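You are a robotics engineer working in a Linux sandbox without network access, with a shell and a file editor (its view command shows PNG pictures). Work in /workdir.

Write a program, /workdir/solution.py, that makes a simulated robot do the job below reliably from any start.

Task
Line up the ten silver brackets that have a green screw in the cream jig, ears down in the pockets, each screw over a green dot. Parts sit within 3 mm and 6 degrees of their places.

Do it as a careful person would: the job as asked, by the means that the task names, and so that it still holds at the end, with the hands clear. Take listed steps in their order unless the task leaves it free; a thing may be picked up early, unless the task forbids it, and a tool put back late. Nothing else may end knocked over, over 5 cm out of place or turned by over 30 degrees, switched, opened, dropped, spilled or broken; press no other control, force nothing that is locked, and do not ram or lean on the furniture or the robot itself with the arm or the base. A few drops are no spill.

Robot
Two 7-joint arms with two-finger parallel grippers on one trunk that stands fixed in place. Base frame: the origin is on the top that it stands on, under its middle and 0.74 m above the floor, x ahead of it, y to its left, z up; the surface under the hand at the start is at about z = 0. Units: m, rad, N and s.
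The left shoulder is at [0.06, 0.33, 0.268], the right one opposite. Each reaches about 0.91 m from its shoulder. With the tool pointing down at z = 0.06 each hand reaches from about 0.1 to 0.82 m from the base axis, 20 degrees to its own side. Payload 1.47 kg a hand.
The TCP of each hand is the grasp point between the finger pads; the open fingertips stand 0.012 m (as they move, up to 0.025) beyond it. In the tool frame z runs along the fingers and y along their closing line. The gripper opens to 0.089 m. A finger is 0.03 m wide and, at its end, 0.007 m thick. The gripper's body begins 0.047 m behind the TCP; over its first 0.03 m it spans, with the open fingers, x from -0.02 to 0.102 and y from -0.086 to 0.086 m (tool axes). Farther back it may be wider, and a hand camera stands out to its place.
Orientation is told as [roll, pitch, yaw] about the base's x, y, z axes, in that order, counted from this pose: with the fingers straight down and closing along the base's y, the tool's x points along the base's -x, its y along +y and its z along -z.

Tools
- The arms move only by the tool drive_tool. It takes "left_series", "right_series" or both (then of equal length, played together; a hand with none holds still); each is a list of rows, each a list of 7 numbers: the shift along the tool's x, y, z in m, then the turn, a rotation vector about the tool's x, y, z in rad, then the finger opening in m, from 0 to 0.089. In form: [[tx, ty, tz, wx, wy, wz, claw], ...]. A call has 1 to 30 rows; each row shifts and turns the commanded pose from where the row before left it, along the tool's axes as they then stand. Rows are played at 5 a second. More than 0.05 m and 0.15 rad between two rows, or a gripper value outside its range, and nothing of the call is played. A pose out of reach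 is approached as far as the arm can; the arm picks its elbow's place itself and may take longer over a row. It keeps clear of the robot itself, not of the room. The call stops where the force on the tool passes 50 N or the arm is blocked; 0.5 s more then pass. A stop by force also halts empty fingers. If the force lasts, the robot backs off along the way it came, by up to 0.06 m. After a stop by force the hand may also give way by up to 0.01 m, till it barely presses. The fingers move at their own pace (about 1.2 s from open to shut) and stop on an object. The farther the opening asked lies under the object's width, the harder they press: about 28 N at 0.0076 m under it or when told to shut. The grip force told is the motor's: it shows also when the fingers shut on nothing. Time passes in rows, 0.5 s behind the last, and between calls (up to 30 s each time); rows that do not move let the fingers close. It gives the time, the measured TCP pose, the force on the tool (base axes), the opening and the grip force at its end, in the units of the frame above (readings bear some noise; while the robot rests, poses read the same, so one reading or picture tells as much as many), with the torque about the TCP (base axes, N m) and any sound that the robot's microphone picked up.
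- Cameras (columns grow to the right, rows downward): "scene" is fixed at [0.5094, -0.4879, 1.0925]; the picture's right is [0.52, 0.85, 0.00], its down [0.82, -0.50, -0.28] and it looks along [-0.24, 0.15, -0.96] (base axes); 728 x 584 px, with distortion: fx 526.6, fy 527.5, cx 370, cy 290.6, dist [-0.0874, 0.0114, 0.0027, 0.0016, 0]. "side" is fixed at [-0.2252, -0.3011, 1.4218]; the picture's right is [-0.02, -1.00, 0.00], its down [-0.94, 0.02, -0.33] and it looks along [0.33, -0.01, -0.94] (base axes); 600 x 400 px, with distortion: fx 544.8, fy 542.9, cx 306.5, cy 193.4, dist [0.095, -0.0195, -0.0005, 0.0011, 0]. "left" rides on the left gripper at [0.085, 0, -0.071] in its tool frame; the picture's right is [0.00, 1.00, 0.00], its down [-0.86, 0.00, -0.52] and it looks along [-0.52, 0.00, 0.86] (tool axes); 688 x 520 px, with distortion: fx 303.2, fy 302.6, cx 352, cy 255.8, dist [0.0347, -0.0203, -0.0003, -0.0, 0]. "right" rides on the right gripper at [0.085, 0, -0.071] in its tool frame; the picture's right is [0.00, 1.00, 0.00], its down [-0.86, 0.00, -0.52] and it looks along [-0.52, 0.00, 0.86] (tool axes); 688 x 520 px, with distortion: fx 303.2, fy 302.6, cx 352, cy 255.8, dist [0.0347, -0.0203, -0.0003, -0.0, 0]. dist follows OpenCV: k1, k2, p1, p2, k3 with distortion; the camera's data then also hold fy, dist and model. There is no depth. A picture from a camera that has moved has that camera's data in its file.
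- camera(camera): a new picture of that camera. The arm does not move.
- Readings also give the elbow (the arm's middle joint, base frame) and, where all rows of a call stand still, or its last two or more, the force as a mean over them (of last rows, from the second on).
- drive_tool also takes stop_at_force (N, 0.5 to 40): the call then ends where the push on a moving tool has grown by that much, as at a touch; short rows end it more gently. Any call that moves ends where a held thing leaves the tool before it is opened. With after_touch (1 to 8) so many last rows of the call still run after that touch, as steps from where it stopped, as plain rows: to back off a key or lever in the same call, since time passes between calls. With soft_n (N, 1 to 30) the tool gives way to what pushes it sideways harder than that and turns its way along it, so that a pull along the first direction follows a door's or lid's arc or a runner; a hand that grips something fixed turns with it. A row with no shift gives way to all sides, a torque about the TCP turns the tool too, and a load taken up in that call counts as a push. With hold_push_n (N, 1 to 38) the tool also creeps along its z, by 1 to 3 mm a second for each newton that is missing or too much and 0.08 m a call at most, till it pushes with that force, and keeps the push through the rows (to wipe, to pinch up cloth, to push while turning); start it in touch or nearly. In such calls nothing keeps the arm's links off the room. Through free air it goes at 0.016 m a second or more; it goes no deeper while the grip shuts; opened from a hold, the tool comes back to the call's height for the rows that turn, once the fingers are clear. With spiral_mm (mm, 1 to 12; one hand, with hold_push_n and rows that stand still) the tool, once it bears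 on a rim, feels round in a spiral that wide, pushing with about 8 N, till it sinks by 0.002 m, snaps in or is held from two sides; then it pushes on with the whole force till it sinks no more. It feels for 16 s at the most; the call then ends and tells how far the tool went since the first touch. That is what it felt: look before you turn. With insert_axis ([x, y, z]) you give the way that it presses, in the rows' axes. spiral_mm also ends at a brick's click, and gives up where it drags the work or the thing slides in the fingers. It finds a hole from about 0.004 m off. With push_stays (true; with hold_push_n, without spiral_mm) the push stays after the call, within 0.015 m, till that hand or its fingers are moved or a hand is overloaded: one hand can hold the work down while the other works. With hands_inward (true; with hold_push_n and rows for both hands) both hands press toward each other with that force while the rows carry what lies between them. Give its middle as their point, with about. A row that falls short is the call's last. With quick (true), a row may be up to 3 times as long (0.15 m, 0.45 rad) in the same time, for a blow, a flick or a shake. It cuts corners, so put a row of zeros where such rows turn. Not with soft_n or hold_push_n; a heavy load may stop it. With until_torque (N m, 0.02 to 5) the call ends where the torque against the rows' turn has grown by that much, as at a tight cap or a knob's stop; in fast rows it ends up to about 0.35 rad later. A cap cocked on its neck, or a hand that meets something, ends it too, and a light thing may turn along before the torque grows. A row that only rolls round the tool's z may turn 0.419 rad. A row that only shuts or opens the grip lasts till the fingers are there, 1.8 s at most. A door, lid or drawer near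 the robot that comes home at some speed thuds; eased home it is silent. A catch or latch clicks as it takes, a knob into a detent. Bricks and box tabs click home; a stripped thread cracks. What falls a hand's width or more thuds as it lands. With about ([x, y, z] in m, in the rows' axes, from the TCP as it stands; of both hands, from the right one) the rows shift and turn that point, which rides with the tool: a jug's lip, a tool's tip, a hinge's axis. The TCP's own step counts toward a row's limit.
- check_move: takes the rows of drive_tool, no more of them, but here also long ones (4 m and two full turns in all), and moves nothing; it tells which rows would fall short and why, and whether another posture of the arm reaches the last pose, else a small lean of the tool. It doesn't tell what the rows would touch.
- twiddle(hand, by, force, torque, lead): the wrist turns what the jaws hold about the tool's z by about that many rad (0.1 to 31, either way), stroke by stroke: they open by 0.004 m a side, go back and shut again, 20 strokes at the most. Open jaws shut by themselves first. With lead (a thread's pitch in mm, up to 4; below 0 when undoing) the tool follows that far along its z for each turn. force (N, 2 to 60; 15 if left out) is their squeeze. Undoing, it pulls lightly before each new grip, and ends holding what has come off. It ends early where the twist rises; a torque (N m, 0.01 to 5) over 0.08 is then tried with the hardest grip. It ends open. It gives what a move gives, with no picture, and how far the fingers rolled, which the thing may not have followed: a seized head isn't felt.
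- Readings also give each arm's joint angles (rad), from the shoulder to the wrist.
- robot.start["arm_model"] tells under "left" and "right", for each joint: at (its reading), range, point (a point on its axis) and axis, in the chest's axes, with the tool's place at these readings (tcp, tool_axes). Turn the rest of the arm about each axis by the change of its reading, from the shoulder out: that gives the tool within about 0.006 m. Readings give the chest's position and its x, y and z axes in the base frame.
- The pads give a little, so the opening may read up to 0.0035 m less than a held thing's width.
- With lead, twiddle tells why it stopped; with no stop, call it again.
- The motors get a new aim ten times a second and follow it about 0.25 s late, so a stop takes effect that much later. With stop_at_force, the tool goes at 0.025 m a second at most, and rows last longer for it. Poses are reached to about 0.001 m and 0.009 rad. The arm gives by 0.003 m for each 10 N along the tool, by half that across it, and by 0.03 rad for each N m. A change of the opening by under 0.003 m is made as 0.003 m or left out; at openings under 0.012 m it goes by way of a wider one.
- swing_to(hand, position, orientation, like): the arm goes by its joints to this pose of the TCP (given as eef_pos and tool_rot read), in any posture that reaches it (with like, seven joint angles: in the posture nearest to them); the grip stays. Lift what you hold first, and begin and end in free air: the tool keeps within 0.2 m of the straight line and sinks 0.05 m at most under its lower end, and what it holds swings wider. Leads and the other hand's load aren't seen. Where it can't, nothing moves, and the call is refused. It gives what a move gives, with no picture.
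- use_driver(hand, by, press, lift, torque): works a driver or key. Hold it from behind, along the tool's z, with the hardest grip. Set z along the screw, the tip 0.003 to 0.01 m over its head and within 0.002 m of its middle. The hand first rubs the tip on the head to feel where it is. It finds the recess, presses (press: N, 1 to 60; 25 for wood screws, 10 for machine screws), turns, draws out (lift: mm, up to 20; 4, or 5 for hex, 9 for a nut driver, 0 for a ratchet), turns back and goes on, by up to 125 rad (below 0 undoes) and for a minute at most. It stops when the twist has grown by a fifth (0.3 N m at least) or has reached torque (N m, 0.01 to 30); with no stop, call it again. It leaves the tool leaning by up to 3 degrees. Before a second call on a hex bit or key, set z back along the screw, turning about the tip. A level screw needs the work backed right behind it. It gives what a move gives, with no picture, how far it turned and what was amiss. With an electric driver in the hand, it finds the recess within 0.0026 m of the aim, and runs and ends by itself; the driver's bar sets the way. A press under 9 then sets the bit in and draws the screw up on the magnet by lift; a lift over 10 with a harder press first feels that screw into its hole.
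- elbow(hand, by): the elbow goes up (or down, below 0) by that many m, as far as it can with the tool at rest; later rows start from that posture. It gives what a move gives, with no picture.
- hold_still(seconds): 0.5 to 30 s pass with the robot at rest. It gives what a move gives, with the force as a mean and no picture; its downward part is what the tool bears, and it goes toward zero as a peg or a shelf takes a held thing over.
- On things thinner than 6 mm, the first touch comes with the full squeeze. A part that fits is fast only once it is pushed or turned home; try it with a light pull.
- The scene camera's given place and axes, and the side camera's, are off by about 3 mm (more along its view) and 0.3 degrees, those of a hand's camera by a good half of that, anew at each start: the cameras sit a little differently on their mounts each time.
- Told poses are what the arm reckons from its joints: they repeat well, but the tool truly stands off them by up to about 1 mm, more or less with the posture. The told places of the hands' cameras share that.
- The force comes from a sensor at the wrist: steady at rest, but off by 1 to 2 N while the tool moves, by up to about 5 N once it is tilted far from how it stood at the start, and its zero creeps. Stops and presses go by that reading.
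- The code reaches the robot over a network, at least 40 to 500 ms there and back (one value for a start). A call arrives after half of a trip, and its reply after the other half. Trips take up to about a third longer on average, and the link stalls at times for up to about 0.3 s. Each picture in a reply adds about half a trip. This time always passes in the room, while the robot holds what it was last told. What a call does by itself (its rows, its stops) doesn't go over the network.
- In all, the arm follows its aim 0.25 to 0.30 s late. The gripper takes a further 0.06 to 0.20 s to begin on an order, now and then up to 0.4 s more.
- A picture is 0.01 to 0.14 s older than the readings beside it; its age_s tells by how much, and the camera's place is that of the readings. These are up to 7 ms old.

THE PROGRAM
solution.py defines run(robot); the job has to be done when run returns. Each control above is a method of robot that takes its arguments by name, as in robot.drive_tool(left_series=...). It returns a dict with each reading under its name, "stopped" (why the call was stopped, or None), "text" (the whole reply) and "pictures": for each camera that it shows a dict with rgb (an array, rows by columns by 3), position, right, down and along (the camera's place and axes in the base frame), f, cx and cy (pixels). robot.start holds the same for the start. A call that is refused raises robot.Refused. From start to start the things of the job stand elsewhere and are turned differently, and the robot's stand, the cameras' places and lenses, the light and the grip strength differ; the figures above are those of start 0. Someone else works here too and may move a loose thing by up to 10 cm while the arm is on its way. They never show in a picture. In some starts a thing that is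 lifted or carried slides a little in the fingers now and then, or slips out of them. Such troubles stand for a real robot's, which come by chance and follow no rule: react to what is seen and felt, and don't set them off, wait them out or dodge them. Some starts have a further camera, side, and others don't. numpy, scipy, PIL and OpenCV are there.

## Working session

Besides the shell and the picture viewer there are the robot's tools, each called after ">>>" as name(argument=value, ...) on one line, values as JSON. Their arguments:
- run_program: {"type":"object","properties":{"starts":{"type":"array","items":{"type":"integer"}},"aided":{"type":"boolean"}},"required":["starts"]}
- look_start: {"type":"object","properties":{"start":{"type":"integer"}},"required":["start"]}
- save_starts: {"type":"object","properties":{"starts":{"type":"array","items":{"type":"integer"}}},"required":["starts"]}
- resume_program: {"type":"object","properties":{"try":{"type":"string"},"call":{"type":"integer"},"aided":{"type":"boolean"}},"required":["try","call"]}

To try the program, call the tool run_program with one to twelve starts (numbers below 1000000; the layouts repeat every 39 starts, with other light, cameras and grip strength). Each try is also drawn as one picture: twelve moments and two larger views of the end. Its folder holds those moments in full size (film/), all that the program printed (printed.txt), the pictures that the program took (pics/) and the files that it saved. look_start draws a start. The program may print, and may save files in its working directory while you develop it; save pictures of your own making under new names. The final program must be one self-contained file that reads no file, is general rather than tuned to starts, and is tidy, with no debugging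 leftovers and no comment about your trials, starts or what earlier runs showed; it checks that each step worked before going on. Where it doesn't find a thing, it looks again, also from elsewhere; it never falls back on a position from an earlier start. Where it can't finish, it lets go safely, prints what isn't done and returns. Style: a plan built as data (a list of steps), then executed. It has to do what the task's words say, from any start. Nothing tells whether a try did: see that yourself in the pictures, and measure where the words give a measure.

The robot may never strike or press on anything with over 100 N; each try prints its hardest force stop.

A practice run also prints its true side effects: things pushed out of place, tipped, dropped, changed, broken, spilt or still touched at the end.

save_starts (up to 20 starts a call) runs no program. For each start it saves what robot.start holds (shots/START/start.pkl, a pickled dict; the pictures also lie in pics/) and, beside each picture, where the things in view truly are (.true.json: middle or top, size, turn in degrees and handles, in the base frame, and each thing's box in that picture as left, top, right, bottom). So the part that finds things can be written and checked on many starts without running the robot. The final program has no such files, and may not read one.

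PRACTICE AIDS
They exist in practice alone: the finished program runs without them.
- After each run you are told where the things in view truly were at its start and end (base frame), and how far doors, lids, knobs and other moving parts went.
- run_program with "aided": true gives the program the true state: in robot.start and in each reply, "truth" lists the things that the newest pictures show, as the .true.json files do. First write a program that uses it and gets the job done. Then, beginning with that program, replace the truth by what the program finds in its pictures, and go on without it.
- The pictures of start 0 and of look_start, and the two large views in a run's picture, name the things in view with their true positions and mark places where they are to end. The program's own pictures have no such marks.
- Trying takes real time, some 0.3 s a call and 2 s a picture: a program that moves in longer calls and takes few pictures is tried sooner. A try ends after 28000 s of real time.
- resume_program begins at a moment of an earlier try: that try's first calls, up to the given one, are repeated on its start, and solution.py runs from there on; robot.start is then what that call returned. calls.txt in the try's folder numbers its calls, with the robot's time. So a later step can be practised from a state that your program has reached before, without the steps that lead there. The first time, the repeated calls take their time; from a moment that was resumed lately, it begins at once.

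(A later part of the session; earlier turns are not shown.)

```bash
cd /workdir; cat src/i_bracket.py src/j_search.py src/m_mover.py
```

```text
# ------------------------------------------------------ the bracket's shape
# Its frame lies on the ears' underside: x along the bridge, y toward the tab with the screw.

def mirrored(points):
    return np.vstack([points, np.array(points) * (1, -1, 1)])


def outline(corners, heights):
    """Points about every 1.5 mm along a line through corners given in mm, each with the line's direction."""
    corners = 0.001 * np.column_stack([corners, np.full(len(corners), heights)])
    points, directions = [], []
    for a, b in zip(corners, corners[1:]):
        count = max(1, round(np.linalg.norm(b - a) / 0.0015))
        points += [a + (b - a) * (n + 0.5) / count for n in range(count)]
        directions += [unit(b - a)] * count
    return np.stack([points, directions], axis=1)


def hole(x, y, half_length, half_width):
    around = np.linspace(0, 2 * np.pi, 9)
    return outline(np.column_stack([x + half_length * np.cos(around), y + half_width * np.sin(around)]), 0.7)


HALF_TURN = np.diag([-1.0, -1.0, 1.0, 1.0])
HALF_EAR = outline([(51.1, 0), (51.1, 2.9), (53.3, 5), (53.3, 14.1), (52.4, 16), (50, 16.8), (45, 16.7), (42.9, 15.8),
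                    (42.2, 13.5), (42.3, 9.5)], 0.8)
EAR = np.vstack([part * (1, side, 1) for side in (1, -1) for part in (
    HALF_EAR, outline([(40, 8), (35, 7.7)], 0.8), hole(47.85, 11.7, 1.9, 1.9), outline([(32.5, 6)] * 2, (3, 18)))]
    + [hole(41.25, 0, 2, 3.2)])
EDGES = np.vstack([EAR, EAR * (-1, 1, 1)] + [outline(corners, 20) for corners in (
    [(-32, -6), (32, -6)], [(-32, 6), (3, 6)], [(13.5, 6), (32, 6)], [(3.8, 6.5), (3.8, 9.5)],
    [(12.3, 6.5), (12.3, 9.5)])])
SOLID_PARTS = 0.001 * np.array([((-33, -5.2, 19.4), (33, 5.2, 20.2)), ((4.6, 5, 19.4), (11.9, 10.5, 20.2)),
                                ((31.8, -6, 1.5), (33, 6, 19)), ((-33, -6, 1.5), (-31.8, 6, 19)),
                                ((33, -6.5, 0.3), (38.5, 6.5, 0.7)), ((-38.5, -6.5, 0.3), (-33, 6.5, 0.7)),
                                ((44, -9, 0.3), (50, 9, 0.7)), ((-50, -9, 0.3), (-44, 9, 0.7)),
                                ((4, 9.5, 7), (12.5, 10.5, 19))])
EAR_METAL = 0.001 * mirrored([(x, y, 1) for x, y in ((47.5, 15), (44, 12), (51.5, 12), (47.5, 8), (50.5, 7.5),
                                                     (47.5, 3.5), (37, 4.5))])
EAR_GROUND = 0.001 * mirrored([(x, y, 1) for x, y in ((56, 0), (57, 6), (57, 13), (54, 19.5), (47.5, 20.5),
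                                                      (41, 19), (38, 14))])
BRIDGE_METAL = 0.001 * mirrored([(x, 2.5, 20) for x in range(-27, 28, 9)])
BRIDGE_GROUND = 0.001 * mirrored([(x, 10, 20) for x in (-22, -17, 0, 17, 22)])
SILHOUETTE = ((EAR_METAL, EAR_GROUND), (EAR_METAL * (-1, 1, 1), EAR_GROUND * (-1, 1, 1)), (BRIDGE_METAL, BRIDGE_GROUND))
TAB_TOP = 0.001 * np.array([(x, y, 20) for x in (6, 8.3, 10.5) for y in (8, 9)])
SCREW_HEAD = 0.001 * np.array([(8.3 + x, y, 12 + z) for x in (-2, 0, 2) for y in (12.5, 14) for z in (-2, 0, 2)])


def lowest_point(bracket):
    return apply(bracket, EDGES[:, 0])[:, 2].min()


def in_sight(view, bracket, points):
    """Which points of a bracket a picture shows, hidden neither by the robot, the bracket itself nor glare."""
    eye, placed = apply(inverse(bracket), view.eye), apply(bracket, points)
    return (view.shows(placed) & (sample(view.glare, view.project(placed)) < 0.5)
            & ~hidden_by_boxes(eye, points + 0.001 * unit(eye - points), SOLID_PARTS))


# -------------------------------------------------------- finding brackets

def spot_brackets(view, room, coarsest=0.0026):
    """Rough poses at which a bracket's silhouette stands out against the blue table."""
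    step = 0.002
    cells = room.cells[::4, ::4].reshape(-1, 3)
    cells = cells[view.shows(cells) & (view.pixel_size(cells) < coarsest) & (room.wall_distance(cells) > 0)]
    if len(cells) == 0:
        return []
    low, high = cells.min(axis=0) - 0.08, cells.max(axis=0) + 0.08
    layers = {}
    for height in (0.001, 0.02):
        points = plane_grid(low, high, step, height)
        layers[height] = np.where(view.shows(points), sample(view.not_blue, view.project(points)), np.nan)
    bridge = layers[0.02] > 0.5
    slender = bridge & ~ndimage.maximum_filter(ndimage.minimum_filter(bridge, 13), 13)
    middles = np.argwhere(slender[33:-33, 33:-33]) + 33

    def mean_metal(turn, points, unseen):
        places = middles[:, None] + np.round(apply(turn, points)[:, :2] / step).astype(int)
        return np.nan_to_num(layers[points[0, 2]][places[..., 0], places[..., 1]], nan=unseen).mean(axis=1)

    yaws = np.arange(48) * np.pi / 48
    contrasts = np.array([[mean_metal(turn, metal, 0.5) - mean_metal(turn, ground, 0.2) for metal, ground in SILHOUETTE]
                          for turn in (flat_pose(0, 0, 0, yaw) for yaw in yaws)])
    scores = np.where(contrasts.min(axis=1) > 0.2, contrasts.mean(axis=1), 0)
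    found = []
    while scores.size and scores.max() > 0.5:
        yaw, middle = np.unravel_index(scores.argmax(), scores.shape)
        found.append(flat_pose(*(low[:2] + step * middles[middle]), 0, yaws[yaw]))
        scores[:, np.linalg.norm(middles - middles[middle], axis=1) * step < 0.025] = 0
    return found


def edge_normals(view, points, directions):
    """Unit normals, in the picture, of edges that run through the points in the given directions."""
    return unit(view.project(points + 1e-4 * directions) - view.project(points))[..., ::-1] * (1, -1)


def fit_bracket(views, guess, ranges, pivot=np.eye(4)):
    """The pose near a guess at which a bracket's edges match the pictures best, and the share of them that do.

    The ranges bound the shifts along and the turns about the axes of a pivot in the bracket's frame.
    """
    sights = [(view, EDGES[in_sight(view, guess, EDGES[:, 0])]) for view in views]
    sights = [(view, apply(inverse(pivot), edges[:, 0]),
               edge_normals(view, apply(guess, edges[:, 0]), edges[:, 1] @ guess[:3, :3].T))
              for view, edges in sights if len(edges) >= 0.3 * len(EDGES)]
    if not sights:
        return guess, 0.0
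    origin = guess @ pivot
    levers = [np.linalg.norm(np.delete(sights[0][1], axis, 1), axis=1).max() for axis in range(3)]
    strides = 2.5 * max(view.pixel_size(guess[:3, 3]) for view, _, _ in sights) / np.array([1, 1, 1, *levers])
    ranges = np.array(ranges, float)
    free = np.eye(6)[ranges > 0] * strides

    def pixels_at(view, points, changes):
        turns = Rotation.from_rotvec(changes[:, 3:]).as_matrix()
        return view.project(apply(origin, points @ np.swapaxes(turns, 1, 2) + changes[:, None, :3]))

    def misfits(change, reach):
        """For all edge points: offset to the nearest edge, its strength, and how each free motion moves them."""
        columns = []
        for view, points, normals in sights:
            here, *moved = pixels_at(view, points, change + np.vstack([np.zeros(6), 0.1 * free]))
            slopes = 10 * ((np.array(moved) - here) * normals).sum(axis=2).T
            columns.append((*view.nearest_edges(here, normals, reach), slopes))
        return map(np.concatenate, zip(*columns))

    def refine(change):
        for reach in (3, 2, 1.5, 1.5):
            offsets, strengths, slopes = misfits(change, reach)
            weights = strengths / (1 + (2 * offsets / reach) ** 2)
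            normal = slopes.T @ (slopes * weights[:, None]) + np.eye(len(free))
            change = change + np.linalg.solve(normal, slopes.T @ (weights * offsets)) @ free
        offsets, strengths, _ = misfits(change, 2.5)
        return np.mean(np.minimum(2 * strengths, 1) / (1 + offsets ** 4)), change

    counts = np.ceil(ranges / strides - 0.01).astype(int)
    if np.prod(2.0 * counts + 1) <= 15000:
        changes = np.stack(np.meshgrid(*[np.arange(-n, n + 1) for n in counts]), axis=-1).reshape(-1, 6) * strides
    else:
        changes = np.random.default_rng(0).uniform(-1, 1, (15000, 6)) * ranges
    scores = np.concatenate([sum(view.edge_strength(pixels_at(view, points, batch), normals).sum(axis=1)
                                 for view, points, normals in sights)
                             for batch in np.array_split(changes, 1 + len(changes) // 1000)])
    support, change = max(map(refine, changes[np.argsort(-scores)[:1 + len(changes) // 600]]), key=lambda fit: fit[0])
    return origin @ pose(change[:3], change[3:]) @ inverse(pivot), support


def tab_sign(view, bracket):
    """Above 0 where the tab and the screw show on the bracket's own +y side, below 0 on the other."""
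    def signs_of_tab(side):
        tab, head = (view.project(apply(side, points)) for points in (TAB_TOP, SCREW_HEAD))
        return sample(view.not_blue, tab).mean() + sample(view.greenness, head).max()

    return signs_of_tab(bracket) - signs_of_tab(bracket @ HALF_TURN)


def shows_screw(view, bracket):
    """True where the green screw shows, False where it plainly is missing, None where the picture can't tell."""
    head = SCREW_HEAD[in_sight(view, bracket, SCREW_HEAD)]
    green = np.sort(sample(view.greenness, view.project(apply(bracket, head))))
    if len(head) >= 4 and green[-3] > 0.5:
        return True
    if len(head) >= 14 and green[-1] < 0.25 and view.pixel_size(bracket[:3, 3]) < 0.001:
        return False
    return None


def is_brass(view, bracket):
    metal = np.vstack([metal for metal, _ in SILHOUETTE])
    red, _, blue = sample(view.smooth, view.project(apply(bracket, metal))).T
    return np.median((red - blue) / (red + blue + 8)) > 0.16


# ------------------------------------------ finding a bracket that has fallen

MIDDLE = pose((0, 0, 0.01))
VOXEL, SEARCH_REACH, SEARCH_LEVELS = 0.003, 30, 11  # reach and levels in voxels
EDGE_SLOPES = np.arange(8) * np.pi / 8
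ALL_TURNS = Rotation.from_euler(
    "xyz", list(product(range(-180, 180, 12), range(-15, 16, 5), range(0, 180, 4))), degrees=True).as_matrix()
HALF_JIG = np.vstack(
    [outline([(x, -204), (x, 204)], z)[:, 0] for x, z in ((54, 0), (54, 9), (61.5, 9), (61.5, -8))]
    + [outline([(38, y + side), (54, y + side)], 7)[:, 0] for y in range(-200, 201, 40) for side in (-2, 2)])
JIG_EDGES = np.vstack([HALF_JIG, HALF_JIG * (-1, 1, 1)])  # of its side walls and of the ribs between its pockets


def without_edges(view, points):
    """A copy of a picture in which the edges of known things, given as points, count as unseen."""
    mask = np.zeros(view.rgb.shape[:2], np.uint8)
    for pixel in view.project(points).round().astype(int).tolist():
        cv2.circle(mask, pixel, 2, 1, -1)
    copy = replace(view)
    copy.edge_tensor = view.edge_tensor * (1 - mask[..., None])
    copy.glare = np.maximum(view.glare, cv2.dilate(mask, np.ones((3, 3))))
    return copy


def edge_volumes(view, voxels, spot):
    """For each slope in the picture: how much such an edge stands out where each voxel shows, in percent."""
    pixels, shown = view.project(voxels), view.shows(voxels)
    radius = int(np.clip(round(0.002 / view.pixel_size(spot)), 1, 5))
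    disc = cv2.getStructuringElement(cv2.MORPH_ELLIPSE, (2 * radius + 1,) * 2)
    xx, xy, yy = np.moveaxis(view.edge_tensor, 2, 0)
    volumes = []
    for angle in EDGE_SLOPES:
        slope = np.sqrt(np.maximum(np.cos(2 * angle) * (xx - yy) + 2 * np.sin(2 * angle) * xy, 0), dtype=np.float32)
        strength = cv2.dilate(slope / (slope + 0.05), disc)
        volumes.append(shown * sample(strength - 0.5 * cv2.GaussianBlur(strength, (0, 0), 4 * radius), pixels))
    return (100 * np.array(volumes)).astype(np.int16)


def likely_poses(views, spot, count):
    """For every turn of a bracket the place near a spot at which most of its edges show; the best of them."""
    border, below = 20, 12
    across = VOXEL * np.arange(-SEARCH_REACH - border, SEARCH_REACH + border + 1)
    heights = 0.008 + VOXEL * np.arange(-below, SEARCH_LEVELS + below)
    z, x, y = np.meshgrid(heights, spot[0] + across, spot[1] + across, indexing="ij")
    voxels = np.stack([x, y, z], axis=-1).reshape(-1, 3)
    first, length = below * x[0].size, SEARCH_LEVELS * x[0].size
    inner = np.flatnonzero(np.abs(voxels[first:first + length, :2] - spot[:2]).max(axis=1) < SEARCH_REACH * VOXEL)
    points = (EDGES[::4, 0] - MIDDLE[:3, 3]) @ np.swapaxes(ALL_TURNS, 1, 2)
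    directions = EDGES[::4, 1] @ np.swapaxes(ALL_TURNS, 1, 2)
    offsets = first + np.round(points / VOXEL).astype(int) @ (len(across), 1, x[0].size)
    volumes, starts = np.concatenate([edge_volumes(view, voxels, spot) for view in views]).ravel(), []
    for index, view in enumerate(views):
        normals = edge_normals(view, spot + points, directions)
        slopes = np.round(np.arctan2(normals[..., 1], normals[..., 0]) / EDGE_SLOPES[1]).astype(int) % len(EDGE_SLOPES)
        starts.append((index * len(EDGE_SLOPES) + slopes) * len(voxels) + offsets)
    found = []
    for turn, turn_starts in zip(ALL_TURNS, np.hstack(starts).tolist()):
        scores = np.zeros(length, np.int16)
        for start in turn_starts:
            scores += volumes[start:start + length]
        best = inner[scores[inner].argmax()]
        found.append((scores[best], pose(voxels[first + best], rotvec_of(turn)) @ inverse(MIDDLE)))
    return [bracket for _, bracket in sorted(found, key=lambda entry: -entry[0])[:count]]


def search_bracket(views, spot):
    """The pose of a bracket that lies in any way near a spot, and how well the pictures bear that out."""
    def refined(bracket):
        for _ in range(2):
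            bracket, support = fit_bracket(views, bracket, [1e-9] * 6, MIDDLE)
        share_in_sight = np.mean([in_sight(view, bracket, EDGES[:, 0]) for view in views])
        return bracket, support * np.sqrt(share_in_sight) * (lowest_point(bracket) > -0.003)

    bracket, score = max(map(refined, likely_poses(views, np.append(spot[:2], 0.02), 150)), key=lambda fit: fit[1])
    if sum(tab_sign(view, bracket) for view in views) < 0:
        return refined(bracket @ HALF_TURN)
    return bracket, score


# ------------------------------------------------------- moving and looking

PARKED = np.array([0, -0.96, 0, 2.09, 0, 2.02, 0])
ALL_HEADINGS = np.arange(12) * np.pi / 6
NEARLY = (0, -0.5, 0.5)  # turns by which a heading may differ from the one wanted
OBLIQUE, STEEP = 0.45, 0.15  # slants of a look


def viewpoint(target, height, heading, slant):
    """Tool pose at a given height whose camera sees a spot of the table at a slant, from the side of the heading."""
    offset = slant * (height + 0.071) - 0.085
    x, y = target[0] + offset * np.cos(heading), target[1] + offset * np.sin(heading)
    return flat_pose(x, y, height, heading + np.pi) @ FINGERS_DOWN


def posture_cost(postures, clearances):
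    """Penalty for postures close to an obstacle, to a joint's end or to an upright upper arm, which steers badly."""
    slack = np.minimum(postures - JOINT_MIN, JOINT_MAX - postures)
    return (1.5 * np.maximum(1 - clearances, 0) + 4 * np.maximum(0.25 - slack, 0).sum(axis=-1)
            + 4 * np.maximum(0.2 - np.abs(postures[:, 1]), 0))


class Mover:
    """Moves one arm at a time along planned paths; the other waits folded above its shoulder."""

    def __init__(self, rig, room):
        self.rig, self.room = rig, room
        self.random = np.random.default_rng(0)
        self.working = None
        self.bumps = 0

    def planner(self, hand, opening=WIDE_OPEN, load=None):
        """A planner for the time when the other arm is parked."""
        return Planner(self.room, hand, arm_spheres(OTHER[hand], PARKED), opening, load)

    def is_near(self, hand, posture, within):
        return np.abs(self.rig.spheres(hand) - arm_spheres(hand, posture, self.rig.opening(hand))).max() < within

    def travel(self, hand, goal, load=None):
        """Swing to a posture in short steps, planning anew where a step is refused or the arm strays."""
        for attempt in range(5):
            planner = Planner(self.room, hand, self.rig.spheres(OTHER[hand]), self.rig.opening(hand), load)
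            path = planner.route(self.rig.posture(hand), goal, self.random, skip=8 * max(attempt - 1, 0))
            if path is None:
                break
            for stop in (stop for a, b in zip(path, path[1:]) for stop in between(a, b, 0.7 / (1 + attempt))[1:]):
                if not self.step(planner, stop):
                    break
            else:
                return
        raise NoWay(f"the {hand} arm found no way to its next posture")

    def step(self, planner, stop):
        """One swing, if the way from where the arm truly stands is clear; returns whether it was made."""
        hand, before = planner.hand, self.rig.posture(planner.hand)
        if not planner.leg_test(before, stop, 0.25)(before, stop) or not self.rig.swing(hand, stop):
            return False
        if planner.load is not None and not self.rig.holds(hand):
            raise StepFailed("the bracket left the fingers on the way")
        if self.rig.readings["stopped"]:
            self.bumps += 1
            self.rig.swing(hand, before)
            raise StepFailed(f"the {hand} arm met something on its way")
        return True

    def park(self, hand):
        if not self.is_near(hand, PARKED, 0.03):
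            self.travel(hand, PARKED)

    def take_turn(self, hand):
        self.park(OTHER[hand])
        self.working = hand

    def look_at(self, target, height, headings=ALL_HEADINGS, hands=HANDS, slant=OBLIQUE):
        """A picture of a spot from the viewpoint that is easiest to reach, or None if there is none."""
        choices = []
        for hand in hands:
            planner = self.planner(hand)
            for heading in headings:
                tool = viewpoint(target, height, heading, slant)
                postures, clearances = planner.stances(tool)
                if len(postures) == 0:
                    continue
                costs = effort(postures, self.rig.posture(hand)) + posture_cost(postures, clearances)
                best = postures[costs.argmin()]
                eye = (tool @ self.rig.mount[hand])[:3, 3]
                blockers = self.rig.sight_blockers(hand, arm_spheres(hand, best))
                if not hidden_by_spheres(eye, unit(np.array([[*target[:2], 0]]) - eye), blockers)[0]:
                    choices.append((costs.min() + 2 * (hand != self.working), hand, best))
        for _, hand, posture in sorted(choices, key=lambda choice: choice[0])[:3]:
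            try:
                self.take_turn(hand)
                self.travel(hand, posture)
            except NoWay:
                continue
            self.rig.set_opening(hand, WIDE_OPEN)
            return self.rig.look(hand)
        return None
```

```bash
cd /workdir; cat src/n_grips.py src/x_plan.py x_dbg.py x_drop2.py
```

```text
# -------------------------------------------------------------------- grips

HOVER = 0.046  # height of a bracket's lowest point while it is carried
LEGS, BRIDGE, EAR_EDGES = (0.066, 0.08), (0.0116, 0.024), (0.0335, 0.046)  # width, and the opening to come in with


@dataclass(eq=False)
class Grip:
    """A way to hold a bracket: the tool's pose and the side that the fingers come from, both in its frame."""
    tool: np.ndarray
    side: np.ndarray
    width: float
    opening: float
    cost: float

    def way_up(self, bracket):
        return bracket[:3, :3] @ self.side

    def suits(self, bracket):
        """Whether the fingers come from above and stay over the ground that a bracket in this pose rests on."""
        tips = apply(bracket @ self.tool, [(x, 0, tip_length(self.width)) for x in (-FINGER_HALF_WIDTH, FINGER_HALF_WIDTH)])
        return self.way_up(bracket)[2] > 0.6 and tips[:, 2].min() > lowest_point(bracket)

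    def hover_pose(self, bracket):
        way = self.way_up(bracket)
        return pose(way / way[2] * max(HOVER - lowest_point(bracket), 0.038)) @ bracket @ self.tool


def make_grips(tips, leans, part, cost):
    """The fingertips come down a frame's z axis and shut along its y; the hand may lean about that line."""
    def tool(yaw, lean):
        return (tips @ flat_pose(0, 0, FINGER_HALF_WIDTH * abs(np.sin(lean)), yaw) @ FINGERS_DOWN
                @ pose(rotvec=(0, lean, 0)) @ pose((0, 0, -tip_length(part[0]))))

    return [Grip(tool(yaw, lean), tips[:3, 2], *part, cost + 4 * lean ** 2 + 0.8 * abs(lean))
            for yaw in (0, np.pi) for lean in np.radians(leans)]


def all_grips():
    """From above: by the legs or across the bridge. From the side: by the legs, past the ears. From below: by an ear."""
    grips = make_grips(flat_pose(0, 0, 0.0045, np.pi / 2), (0, -15, 15, -30, 30, -45), LEGS, 0)
    for x in (-0.018, 0.029):
        grips += make_grips(pose((x, 0, 0.009)), (0, -15, 15, -30, 30), BRIDGE, 1.5)
    for flip, (slant, depth) in product((np.eye(4), HALF_TURN), ((0, 0.021), (0, 0.015), (0.26, 0.018), (0.52, 0.019))):
        ear_edge = flip @ pose((0, 0.0168, 0.0025), (-np.pi / 2 - slant, 0, 0))
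        grips += make_grips(ear_edge @ flat_pose(0, -FINGER_HALF_WIDTH, -depth, np.pi / 2), (0,), LEGS,
                            5 + 2 * slant - 100 * depth)
    for x in (-0.048, 0.048):
        grips += make_grips(pose((x, 0, 0.005), (np.pi, 0, 0)), (0, -20, 20), EAR_EDGES, 3)
    return sorted(grips, key=lambda grip: grip.cost)


GRIPS = all_grips()


def fingers_crowd(tool, opening, points):
    """Whether the open fingers would meet one of the points on their way down to a pose."""
    points = points[np.linalg.norm(points[:, :2] - tool[:2, 3], axis=1) < 0.12]
    local = np.vstack([apply(inverse(raised(tool, height)), points) for height in (0, 0.007, 0.014)])[:, None]
    boxes = finger_boxes(opening)
    return ((local > boxes[:, 0] - 0.001) & (local < boxes[:, 1] + 0.001)).all(axis=2).any()


@dataclass
class Transfer:
    """One carry: who takes the bracket how, from which posture, and to which seat."""
    hand: str
    pocket: int  # None for a seat on the bare table
    seat: np.ndarray
    grip: Grip
    over_source: np.ndarray
    over_seat: np.ndarray
    is_level: bool
    cost: float


class Chooser:
    """Finds the hand, grip and postures for carrying one bracket, and shuns those that were tried on it."""

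    def __init__(self, mover, source, obstacles, tried):
        self.mover, self.source, self.tried, self.known = mover, source, tried, {}
        self.grip_costs = {grip: grip.cost + 4 * fingers_crowd(source @ grip.tool, grip.opening, obstacles)
                           + sum(transfer.grip is grip for transfer in tried) for grip in GRIPS if grip.suits(source)}

    def approaches(self, hand, grip, bracket):
        """Postures over a bracket's place from which the hand can go straight to it, and their costs."""
        key = (hand, grip, bracket.tobytes())
            planner = self.mover.planner(hand, grip.opening)
            top, bottom = grip.hover_pose(bracket), bracket @ grip.tool
            postures, clearances = planner.stances(top)
            if len(postures):
                stride = 1 + len(postures) // 60
                postures = postures[::stride]
                clearances = np.minimum(clearances[::stride], planner.descents(postures, top, bottom))
            usable = clearances > 0
            self.known[key] = postures[usable], posture_cost(postures[usable], clearances[usable])

    def posture_pairs(self, hand, grip, seat):
        """A few unlike pairs of postures over the bracket and over its seat, with their costs; the cheapest first."""
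        starts, start_costs = self.approaches(hand, grip, self.source)
        if len(starts) == 0 or not grip.suits(seat):
            return
        ends, end_costs = self.approaches(hand, grip, seat)
        start_costs = (start_costs + 0.2 * effort(starts, self.mover.rig.posture(hand)) + self.grip_costs[grip]
                       + 2 * sum(effort(starts, transfer.over_source) < 0.6 for transfer in self.tried))
        costs = start_costs[:, None] + 0.6 * effort(starts[:, None], ends) + end_costs
        for _ in range(3):
            if not np.isfinite(costs).any():
                return
            start, end = np.unravel_index(costs.argmin(), costs.shape)
            yield costs[start, end], starts[start], ends[end]
            costs[np.ix_(effort(starts, starts[start]) < 1, effort(ends, ends[end]) < 1)] = np.inf

    def route(self, hand, grip, start, end, **options):
        planner = self.mover.planner(hand, grip.width, inverse(grip.tool))
        return planner.route(start, end, self.mover.random, **options)

    def cheapest(self, hand, pocket, seat):
        """The cheapest carry by one hand to one seat, or None. One that can't stay low and level costs more."""
        best = None
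        for grip in sorted(self.grip_costs, key=self.grip_costs.get):
            if best and best.cost < self.grip_costs[grip] + 1:
                break
            for cost, start, end in self.posture_pairs(hand, grip, seat):
                if best and best.cost <= cost:
                    break
                is_level = self.route(hand, grip, start, end, level_only=True) is not None
                if is_level or not best or cost + 8 < best.cost:
                    best = Transfer(hand, pocket, seat, grip, start, end, is_level, cost + 8 * (not is_level))
        return best

    def choose(self, seats):
        """A carry to the first of the seats (hand, pocket, pose) that allows a level one, else any, else None."""
        others = []
        for transfer in filter(None, (self.cheapest(*seat) for seat in seats)):
            if transfer.is_level:
                return transfer
            others.append(transfer)
        return next((transfer for transfer in sorted(others, key=lambda transfer: transfer.cost)
                     if self.route(transfer.hand, transfer.grip, transfer.over_source, transfer.over_seat)), None)


# ----------------------------------------------------------------- the plan

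@dataclass
class Step:
    name: str
    action: callable
    arguments: tuple = ()
    tries: int = 3


def make_plan(job):
    return [
        Step("map the table, its walls and the leaflets", job.map_room, tries=1),
        Step("survey the table and find the jig", job.locate_jig),
        *[Step(f"calibrate the {hand} camera", job.calibrate_camera, (hand,)) for hand in HANDS],
        *[Step(f"seat bracket {count} of {POCKETS}", job.fill, (count,), tries=6) for count in range(1, POCKETS + 1)],
        Step("check the whole row", job.check_row),
        *[Step(f"take the {hand} hand clear", job.mover.park, (hand,)) for hand in HANDS],
    ]


def carry_out(job, step):
    """Try a step till it works; after a failure the hand first sets down what it holds."""
    for _ in range(step.tries):
        try:
            step.action(*step.arguments)
            return True
        except StepFailed as failure:
            print(f"{step.name}: {failure}")
        with suppress(StepFailed):
            job.set_down()
        if job.mover.bumps > 2:
            break
    return False


def run(robot):
    job = Job(robot)
    plan = make_plan(job)
    for index, step in enumerate(plan):
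        if not carry_out(job, step):
            print("Not done:", "; ".join(left.name for left in plan[index:]))
            return
    print("All ten brackets lie in their pockets.")
# ---- dev instrumentation
import pickle as _pk
_run = run
SABOTAGE = None
def run(robot):
    views, swings = [], []
    look, swing = Rig.look, Rig.swing
    def my_look(self, camera):
        v = look(self, camera); d = {k: getattr(v, k) for k in ('camera','matrix','distortion','hand','tool','opening')}
        d['time'] = self.readings['time']; d['posture'] = {h: self.posture(h) for h in HANDS}; d['truth'] = self.last_truth; views.append(d); print('DBG pic', len(views) - 1, d['time'])
        _pk.dump((views, self.told_mount, self.mount), open('views.pkl', 'wb')); _pk.dump(swings, open('swings.pkl', 'wb')); return v
    class Proxy:
        def __getattr__(self, n): return getattr(robot, n)
        def camera(self, **k):
            r = robot.camera(**k); Rig.last_truth = r.get('truth'); return r
        def swing_to(self, **k):
            try: return robot.swing_to(**k)
            except robot.Refused as e: print('DBG refused', str(e)[:160]); raise
    def my_swing(self, h, q):
        q0 = self.posture(h); ok = swing(self, h, q); e = np.abs(self.spheres(h) - arm_spheres(h, q, self.opening(h))).max()
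        swings.append((h, q0, q, self.posture(h), ok, self.opening(h), self.readings['time']))
        if not ok or e > 0.04 or self.readings['stopped']: print('DBG swing', h, ok, q0.round(2), q.round(2), self.posture(h).round(2), round(e, 3), self.readings['stopped'], self.opening(h), self.tool(h)[:3, 3])
        return ok
    drive = Rig.drive
    def off(a, b):
        d = inverse(a) @ b; return (d[:3, 3] * 1000).round(1), np.degrees(rotvec_of(d[:3, :3])).round(1)
    def my_drive(self, h, goal, *a, **k):
        r = drive(self, h, goal, *a, **k)
        if r: print('DBG drv stop', *off(goal, self.tool(h)), r[:110], self.readings[h + '_ft_force'], self.opening(h))
        return r
    Rig.look, Rig.swing, Rig.drive = my_look, my_swing, my_drive
    fl = Job.find_lost
    def my_fl(self, b):
        print('DBG lost', b.pose[:3, 3].round(3), round(np.degrees(yaw_of(b.pose))), self.rig.readings['time']); fl(self, b)
        T = [t for t in Rig.last_truth or [] if t['name'] == 'zinc bracket']
        if T: t = min(T, key=lambda t: np.linalg.norm(t['centre'] - apply(b.pose, [0, 0, 0.01]))); print('DBG truth', t['centre'], t['yaw'], t['tilt'])
    Job.find_lost = my_fl
    if SABOTAGE: SABOTAGE()
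    _run(Proxy())
    print(' ' * 1600)
def SABOTAGE():
    """drop the bracket at some carries, over the jig or the table, some of them rolled; the program has to recover"""
    state = dict(n=0, rng=None)
    orig = Mover.travel
    def travel(self, hand, goal, load=None):
        if load is None: return orig(self, hand, goal, load)
        state['n'] += 1
        if state['rng'] is None: state['rng'] = np.random.default_rng(int(abs(self.rig.tool(hand)[0, 3]) * 1e6))
        rng = state['rng']
        if state['n'] not in (2, 6, 10): return orig(self, hand, goal, load)
        on_jig = rng.random() < 0.65
        if on_jig: orig(self, hand, goal, load)
        B = self.rig.tool(hand) @ load; pl = self.planner(hand, self.rig.opening(hand), load)
        for k in range(60):
            roll = rng.choice([-1, 1]) * rng.uniform(0.75, 1.2) * (k < 50); r = 0.06 if on_jig else 0.01
            T = raised(B, 0.035 * (roll != 0)) @ flat_pose(rng.uniform(-r, r), rng.uniform(-r, r), 0, rng.normal() * 0.4) @ pose(rotvec=(roll, 0, 0))
            if pl.descents(self.rig.posture(hand), self.rig.tool(hand), T @ inverse(load))[0] > 0.5: break
        else: T = B
        self.rig.drive(hand, T @ inverse(load)); asked = self.rig.asked_opening[hand]
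        self.rig.set_opening(hand, asked + 0.022); self.rig.settle(); self.rig.set_opening(hand, asked)
        print('DBG dropped', on_jig, T[:3, 3].round(4), round(np.degrees(roll)))
        raise StepFailed('SABOTAGE')
    Mover.travel = travel
```

```bash
cd /workdir; cat src/p_job.py
```

```text
# ------------------------------------------------------------------ the job

SURVEY_HEIGHT, WIDE_HEIGHT, SEARCH_HEIGHT, CLOSE_HEIGHT = 0.34, 0.16, 0.13, 0.07
TOUCH_FORCE = 6
GOOD_SUPPORT = 0.55


@dataclass(eq=False)
class Loose:
    """A bracket that is not yet in a pocket."""
    pose: np.ndarray
    grain: float  # pixel size of the picture that its pose comes from
    has_screw: bool = None
    was_checked: bool = False
    attempts: int = 0
    tried: list = field(default_factory=list)  # the transfers that were begun with it
    views: list = field(default_factory=list)  # for one that lies tilted or raised: the pictures that show how

    def lies_at(self, other):
        return np.linalg.norm(self.pose[:2, 3] - other[:2, 3]) < 0.012 and abs(self.pose[:3, 0] @ other[:3, 0]) > 0.98

    def update(self, view, found):
        """Take in a new sight of it. Which side has the tab only changes where the picture shows that plainly."""
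        if self.pose[:3, 0] @ found[:3, 0] < 0:
            found = found @ HALF_TURN
        sign = tab_sign(view, found)
        if sign < -0.4:
            found, self.pose, self.has_screw = found @ HALF_TURN, self.pose @ HALF_TURN, None
        grain = view.pixel_size(found[:3, 3])
        if grain < 1.3 * self.grain:
            self.pose, self.grain = found, grain
        screw = shows_screw(view, found) if abs(sign) > 0.4 else None
        if screw is not None and (grain < 0.001 or self.has_screw is None):
            self.has_screw = screw


def is_gone(view, bracket):
    """Whether a picture plainly shows bare table where a part of this bracket should be."""
    parts = [apply(bracket, metal) for metal, _ in SILHOUETTE]
    return view.pixel_size(bracket[:3, 3]) < 0.0018 and any(
        view.shows(part).all() and sample(view.not_blue, view.project(part)).mean() < 0.2 for part in parts)


def sits_in(seat, bracket):
    shift, turn = gap(seat, bracket)
    return shift < 0.0025 and turn < 0.04


def is_seated(view, seat):
    """Whether a picture shows a bracket down in a pocket, and not the wrong way round."""
    found, support = fit_bracket([view], seat, (0.003, 0.003, 0.002, 0, 0, 0.03))
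    print("DBG seat", round(support, 2), ((inverse(seat) @ found)[:3, 3] * 1000).round(1), round(gap(seat, found)[1], 3), round(tab_sign(view, found), 2))
    return support > GOOD_SUPPORT and sits_in(seat, found) and tab_sign(view, found) > -0.4


class Job:
    """What is known of the table, and the steps that act on it."""

    def __init__(self, robot):
        self.rig = Rig(robot)
        self.room = Room()
        self.mover = Mover(self.rig, self.room)
        self.survey_views = []
        self.jig = {}  # its pose as each arm reckons it
        self.loose = []
        self.lost = []  # brackets that have to be looked for near their last known pose
        self.not_found = []
        self.filled = set()
        self.pocket_failures = [0] * POCKETS

    # ---- seeing

    def observe(self, view):
        """Bring the map and the list of loose brackets up to date with a picture."""
        self.room.add(view)
        seen = []
        for guess in spot_brackets(view, self.room):
            found, support = fit_bracket([view], guess, (0.003, 0.003, 0.002, 0, 0, 0.06))
            if support < GOOD_SUPPORT or is_brass(view, found):
                continue
            bracket = next((known for known in self.loose if known.lies_at(found)), None)
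            if bracket is None:
                bracket = Loose(found, np.inf)
                self.loose.append(bracket)
            if not bracket.views:
                bracket.update(view, found)
            seen.append(bracket)
        self.loose = [bracket for bracket in self.loose
                      if bracket in seen or bracket.views or not is_gone(view, bracket.pose)]

    def look_at(self, *where, **how):
        view = self.mover.look_at(*where, **how)
        if view is not None:
            self.observe(view)
        return view

    def map_room(self):
        for camera, picture in self.rig.robot.start["pictures"].items():
            self.room.add(self.rig.view_of(camera, picture))
        self.room.find_walls_and_leaflets()

    def survey(self):
        """Sweep the hand cameras over the table; a repeated sweep looks from other places."""
        shift = self.mover.random.uniform(-0.12, 0.12, 2) if self.survey_views else np.zeros(2)
        for y in np.arange(0.5 + shift[1], self.room.right + 0.1, -0.22):
            view = self.look_at((self.room.far - 0.44 + shift[0], y), SURVEY_HEIGHT, (np.pi / 2, -np.pi / 2),
                                ["left" if y > 0 else "right"])
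            if view is not None:
                self.survey_views.append(view)
        self.room.find_walls_and_leaflets()

    def locate_jig(self):
        self.survey()
        jig = find_jig(self.survey_views) if self.survey_views else None
        if jig is None:
            raise StepFailed("the row of green dots was not found")
        self.jig = dict.fromkeys(HANDS, jig)

    def pockets_from(self, hand):
        """The pockets in their order from this hand's end of the jig."""
        leftward = sorted(range(POCKETS), key=lambda number: self.seat(hand, number)[1, 3])
        return leftward if hand == "right" else leftward[::-1]

    def seat(self, hand, number):
        return pocket_pose(self.jig[hand], number)

    def calibrate_camera(self, hand):
        """Look at the dots from four sides and work out how the camera truly sits on the hand."""
        target = dot_places(self.jig[hand])[self.pockets_from(hand)[2]]
        views = [self.mover.look_at(target, height, heading + np.array([0, -0.4, 0.4]), [hand])
                 for heading, height in zip(np.arange(4) * np.pi / 2, (CLOSE_HEIGHT, 0.11) * 2)]
        views = [view for view in views if view is not None and len(find_dots(view)) >= 3]
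        if len(views) < 3:
            raise StepFailed(f"the {hand} camera saw the dots from too few sides")
        mount, jig, misfit = calibrate(views, self.rig.told_mount[hand], self.jig[hand])
        if np.median(np.abs(misfit)) > 1.5:
            raise StepFailed(f"the dots do not fit the {hand} camera's pictures")
        self.rig.mount[hand], self.jig[hand] = mount, jig
        for view in views:
            view.camera = view.tool @ mount
            self.observe(view)

    def check_screw(self, bracket):
        """Look at a bracket from the side of its tab, or else from above, till it shows whether it has a screw."""
        for height, turns, slant in ((CLOSE_HEIGHT, NEARLY, OBLIQUE), (WIDE_HEIGHT, (*NEARLY, -1, 1), OBLIQUE),
                                     (0.1, ALL_HEADINGS, STEEP), (WIDE_HEIGHT, ALL_HEADINGS, STEEP)):
            self.look_at(bracket.pose[:3, 3], height, yaw_of(bracket.pose) + np.pi / 2 + np.array(turns), slant=slant)
            if bracket.has_screw is not None or bracket not in self.loose:
                break
        bracket.was_checked = True

    def next_bracket(self):
        """A loose bracket with a green screw: first one that lies astray, then one for the arm that is at work."""
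        def order(bracket):
            return (bracket.attempts // 2, not bracket.views, self.nearer_hand(bracket) != self.mover.working,
                    np.linalg.norm(bracket.pose[:2, 3] - self.jig["right"][:2, 3]))

        has_swept = False
        while True:
            sure = [bracket for bracket in self.loose if bracket.has_screw]
            unsure = [bracket for bracket in self.loose if bracket.has_screw is None and not bracket.was_checked]
            if len(sure) < POCKETS - len(self.filled) and unsure:
                self.check_screw(min(unsure, key=order))
            elif sure:
                return min(sure, key=order)
            elif not has_swept:
                self.survey()
                has_swept = True
            else:
                self.loose = [Loose(bracket.pose, bracket.grain) for bracket in self.loose]
                self.lost, self.not_found = self.not_found, []
                raise StepFailed("no further bracket with a green screw was found")

    @staticmethod
    def nearer_hand(bracket):
        return "left" if bracket.pose[1, 3] > 0 else "right"

    def known_edges(self, hand):
        """Points on the edges of the jig, of the brackets in it and of the loose ones."""
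        brackets = [self.seat(hand, number) for number in self.filled] + [bracket.pose for bracket in self.loose]
        return np.vstack([apply(self.jig[hand], JIG_EDGES)] + [apply(bracket, EDGES[:, 0]) for bracket in brackets])

    def lose(self, bracket):
        self.loose = [other for other in self.loose if other is not bracket]
        self.lost.append(bracket)

    def find_lost(self, bracket):
        """Look from three sides where a bracket went missing, and work out how it lies now."""
        spot, heading, known = bracket.pose[:3, 3], self.mover.random.uniform(0, 2 * np.pi), list(self.loose)
        edges = {hand: self.known_edges(hand) for hand in HANDS}
        views = [self.look_at(spot, SEARCH_HEIGHT, heading + 2.1 * side + np.array([*NEARLY, -1, 1]), slant=slant)
                 for side, slant in enumerate((OBLIQUE, STEEP, OBLIQUE))]
        views = [without_edges(view, edges[view.hand]) for view in views if view is not None]
        found, score = search_bracket(views, spot) if views else (None, 0)
        print("DBG found", len(views), round(score, 2), found is not None and (apply(found, MIDDLE[:3, 3]).round(4), Rotation.from_matrix(found[:3, :3]).as_euler("xyz", degrees=True).round()))
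        self.lost.remove(bracket)
        if score < 0.4:
            bracket.pose = pose((*self.mover.random.normal(0, 0.05, 2), 0)) @ bracket.pose
            self.not_found.append(bracket)
            return
        self.loose = [other for other in self.loose if other in known or gap(other.pose, found)[0] > 0.025]
        pockets = {number for number in range(POCKETS) if sits_in(self.seat(views[-1].hand, number), found)}
        self.filled |= pockets
        if not pockets:
            lies_flat = np.abs(apply(found, EDGES[:, 0]) - EDGES[:, 0])[:, 2].max() < 0.002
            bracket.pose, bracket.grain, bracket.views = found, np.inf, [] if lies_flat else views
            self.loose.append(bracket)

    def check_row(self):
        """Look over all pockets once more, and seat anew what does not show in its place."""
        doubtful = set(self.filled)
        for slant, number in product((STEEP, OBLIQUE), self.pockets_from(self.mover.working)):
            if number in doubtful:
                view = self.mover.look_at(self.seat(self.mover.working, number)[:3, 3], 0.1, slant=slant)
                seats = {other: self.seat(view.hand, other) for other in doubtful} if view else {}
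                doubtful -= {other for other, seat in seats.items()
                             if view.pixel_size(seat[:3, 3]) < 0.0009 and is_seated(view, seat)}
        self.filled -= doubtful
        self.lost += [Loose(self.seat(self.mover.working, number), np.inf, True) for number in doubtful]
        self.fill(POCKETS)

    # ---- carrying

    def obstacles(self, bracket):
        """Points on what the fingers must not meet when they reach for a bracket."""
        hand, clutter = self.nearer_hand(bracket), self.room.clutter()
        for frame, half_size in ((flat_pose(*bracket.pose[:3, 3], yaw_of(bracket.pose)), (0.06, 0.03)),
                                 (self.jig[hand], (0.08, 0.22))):
            clutter = clutter[(np.abs(apply(inverse(frame), clutter)[:, :2]) > half_size).any(axis=1)]
        others = [other.pose for other in self.loose if other is not bracket]
        others += [self.seat(hand, number) for number in self.filled]
        return np.vstack([clutter, apply(self.jig[hand], JIG_EDGES)] + [apply(other, EDGES[:, 0]) for other in others])

    def table_seats(self, bracket, roll):
        """Poses on bare patches of the table near a bracket, in which it is rolled about its length."""
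        spots = sorted(self.room.bare_spots(0.075), key=lambda spot: np.linalg.norm(spot - bracket.pose[:3, 3]))
        rolled = pose(rotvec=(roll, 0, 0))
        return [flat_pose(*spot[:2], 0.004 - lowest_point(rolled), yaw_of(bracket.pose) + turn) @ rolled
                for spot in spots[:12:3] for turn in np.radians([0, 45, -45, 90, -90, 135, -135, 180])]

    def choose_transfer(self, bracket):
        """A carry into a free pocket, or else onto the table, so that the bracket comes to rest more upright."""
        chooser = Chooser(self.mover, bracket.pose, self.obstacles(bracket), bracket.tried)
        hands = self.nearer_hand(bracket), OTHER[self.nearer_hand(bracket)]
        seats = [(hand, number, self.seat(hand, number))
                 for hand in hands for number in self.pockets_from(hand) if number not in self.filled]
        transfer = chooser.choose(sorted(seats, key=lambda seat: self.pocket_failures[seat[1]]))
        for roll in np.radians([0, 40, -40, 110, -110, 135]):
            transfer = transfer or chooser.choose([(hand, None, seat) for hand in hands
                                                   for seat in self.table_seats(bracket, roll)])
        if transfer is None:
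            raise StepFailed("no hand can take the bracket")
        return transfer

    def lower(self, hand, goal, way_up):
        """Line up over a pose and feel the way down to it; returns how far short of it the hand ended."""
        def shortfall():
            return (self.rig.tool(hand) - goal)[:3, 3] @ way_up

        planner = self.mover.planner(hand, self.rig.opening(hand))
        if planner.descents(self.rig.posture(hand), self.rig.tool(hand), goal, jerkiest=0.35)[0] < -0.3:
            raise StepFailed(f"the {hand} arm has no room to go down")
        self.rig.drive(hand, pose(shortfall() * way_up) @ goal)
        self.rig.drive(hand, goal, stride=0.004, stop_at_force=TOUCH_FORCE)
        return shortfall()

    def approach(self, bracket, transfer):
        """Go over a bracket and see how it truly lies."""
        hand, planned = transfer.hand, bracket.pose
        self.mover.take_turn(hand)
        self.rig.set_opening(hand, transfer.grip.opening)
        self.mover.travel(hand, transfer.over_source)
        view = self.rig.look(hand)
        self.observe(view)
        if bracket not in self.loose:
            raise StepFailed("the bracket is no longer where it was seen")
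        tilt = 0.05 if bracket.views else 0
        found, support = fit_bracket([view] + bracket.views, bracket.pose, (0.004, 0.004, 0.003, tilt, tilt, 0.04))
        shift, turn = gap(planned, found)
        print("DBG hover", round(support, 2), found[:3, 3].round(4), round(np.degrees(yaw_of(found)), 1), round(shift, 4), round(turn, 2), bracket.has_screw)
        if support < (0.4 if bracket.views else GOOD_SUPPORT):
            self.lose(bracket)
            raise StepFailed("the bracket does not show clearly where it was seen")
        bracket.pose = found
        if not bracket.has_screw or shift > 0.015 or turn > 0.3:
            raise StepFailed("the bracket does not lie as it was seen before")

    def grasp(self, bracket, transfer):
        """Go down and shut the fingers; if they don't end as far apart as they should, open them and back off."""
        hand, grip, above = transfer.hand, transfer.grip, self.rig.tool(transfer.hand)
        short = self.lower(hand, bracket.pose @ grip.tool, grip.way_up(bracket.pose))
        if short < 0.005:
            if self.rig.readings["stopped"]:
                self.rig.drive(hand, raised(self.rig.tool(hand), 0.0015))
            self.rig.set_opening(hand, grip.width - 0.009)
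        width = self.rig.opening(hand)
        print("DBG grip", round(short, 4), width, self.rig.readings[hand + "_grasp_force"], self.rig.readings[hand + "_ft_force"])
        if not -0.005 < width - grip.width < 0.003:
            self.rig.set_opening(hand, grip.opening)
            self.rig.drive(hand, above)
            if bracket.views:
                self.lose(bracket)
            raise StepFailed(f"the fingers ended {short:.3f} m short of the bracket and {width:.3f} m apart")
        self.lose(bracket)

    def measure_load(self, view, grip):
        """Pose of the held bracket in the tool's frame; it may have slid or turned between the pads."""
        pads, expected = grip.tool @ pose((0, 0, 0.012)), view.tool @ inverse(grip.tool)
        held, support = fit_bracket([view], expected, (0.008, 0.0005, 0.012, 0, 0.35, 0), pads)
        if gap(held, expected)[1] < 0.13:
            held, _ = fit_bracket([view], expected, (0.008, 0.0005, 0.012, 0, 0, 0), pads)
        slide = inverse(pads) @ grip.tool @ inverse(view.tool) @ held @ pads
        print("DBG held", round(support, 2), (slide[:3, 3] * 1000).round(1), np.degrees(rotvec_of(slide[:3, :3])).round(1))
        if support < 0.45 or tab_sign(view, held) < -0.4:
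            raise StepFailed("the bracket does not hang in the fingers as it should")
        return inverse(view.tool) @ held

    def move_held(self, hand, goal):
        self.rig.drive(hand, goal)
        self.check_hold(hand)

    def check_hold(self, hand):
        if not self.rig.holds(hand):
            raise StepFailed("the bracket left the fingers")

    def set_in_pocket(self, transfer):
        """Lower the held bracket till its ears lie on the pocket's floor; if they meet something sooner, aim anew."""
        hand, grip, number = transfer.hand, transfer.grip, transfer.pocket
        for _ in range(3):
            view = self.rig.look(hand)
            self.check_hold(hand)
            load = self.measure_load(view, grip)
            self.jig[hand] = refit_jig(view, self.jig[hand], number)
            short = self.lower(hand, self.seat(hand, number) @ inverse(load), grip.side)
            print("DBG down", round(short, 4), bool(self.rig.readings["stopped"]), self.rig.readings[hand + "_ft_force"], self.rig.opening(hand))
            self.check_hold(hand)
            if short < 0.004:
                return
            self.move_held(hand, view.tool)
        self.pocket_failures[number] += 1
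        self.lost.append(Loose(transfer.seat, np.inf, True))
        raise StepFailed("the ears meet something above the pocket's floor")

    def carry(self, bracket, transfer):
        """Take the gripped bracket to its seat and leave it there. If that fails, it goes back to where it lay."""
        hand, grip, load = transfer.hand, transfer.grip, inverse(transfer.grip.tool)
        try:
            self.move_held(hand, grip.hover_pose(bracket.pose))
            self.mover.travel(hand, transfer.over_seat, load)
            if transfer.pocket is None:
                self.lower(hand, transfer.seat @ grip.tool, grip.way_up(transfer.seat))
            else:
                self.set_in_pocket(transfer)
        except StepFailed:
            if self.rig.holds(hand):
                with suppress(StepFailed):
                    self.mover.travel(hand, transfer.over_source, load)
            raise
        finally:
            bracket.pose = self.rig.tool(hand) @ load
        self.let_go()

    def confirm_seat(self, bracket, transfer):
        self.rig.set_opening(transfer.hand, WIDE_OPEN)
        if not is_seated(self.rig.look(transfer.hand), self.seat(transfer.hand, transfer.pocket)):
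            raise StepFailed("the bracket does not show in its pocket")
        self.lost.remove(bracket)
        self.filled.add(transfer.pocket)

    def fill(self, count):
        """Seat brackets till so many pockets are filled; an overturned one is first set right on the table."""
        for _ in range(5):
            for bracket in list(self.lost):
                self.find_lost(bracket)
            if len(self.filled) >= count:
                return
            bracket = self.next_bracket()
            bracket.attempts += 1
            transfer = self.choose_transfer(bracket)
            print("DBG", self.rig.readings["time"], transfer.hand, transfer.pocket, transfer.grip.width, transfer.grip.side.round(2), np.degrees(np.arcsin(transfer.grip.tool[2, 0])).round(), round(transfer.cost, 1), bracket.pose[:2, 3].round(3), transfer.seat[:3, 3].round(3), Rotation.from_matrix(transfer.seat[:3, :3]).as_euler("xyz", degrees=True).round())
            bracket.tried.append(transfer)
            self.approach(bracket, transfer)
            self.grasp(bracket, transfer)
            self.carry(bracket, transfer)
            if transfer.pocket is not None:
                self.confirm_seat(bracket, transfer)
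        raise StepFailed("a bracket keeps coming to rest the wrong way up")

    def set_down(self):
        """Lower whatever the working hand still holds till it rests on something, and let go."""
        hand = self.mover.working
        if hand is None:
            return
        tool = self.rig.tool(hand)
        if self.rig.holds(hand) and tool[2, 3] > 0.04:
            self.rig.drive(hand, raised(tool, 0.02 - tool[2, 3]), stride=0.004, stop_at_force=TOUCH_FORCE)
        self.let_go()

    def let_go(self):
        """Open the working hand a little and take it up, clear of the things on the table."""
        hand = self.mover.working
        if self.rig.holds(hand) or self.rig.asked_opening[hand] not in [grip.opening for grip in GRIPS]:
            self.rig.set_opening(hand, min(self.rig.opening(hand) + 0.008, WIDE_OPEN))
        tool = self.rig.tool(hand)
        if tool[2, 3] < CLOSE_HEIGHT - 0.005:
            self.rig.drive(hand, raised(tool, CLOSE_HEIGHT - tool[2, 3]))
```

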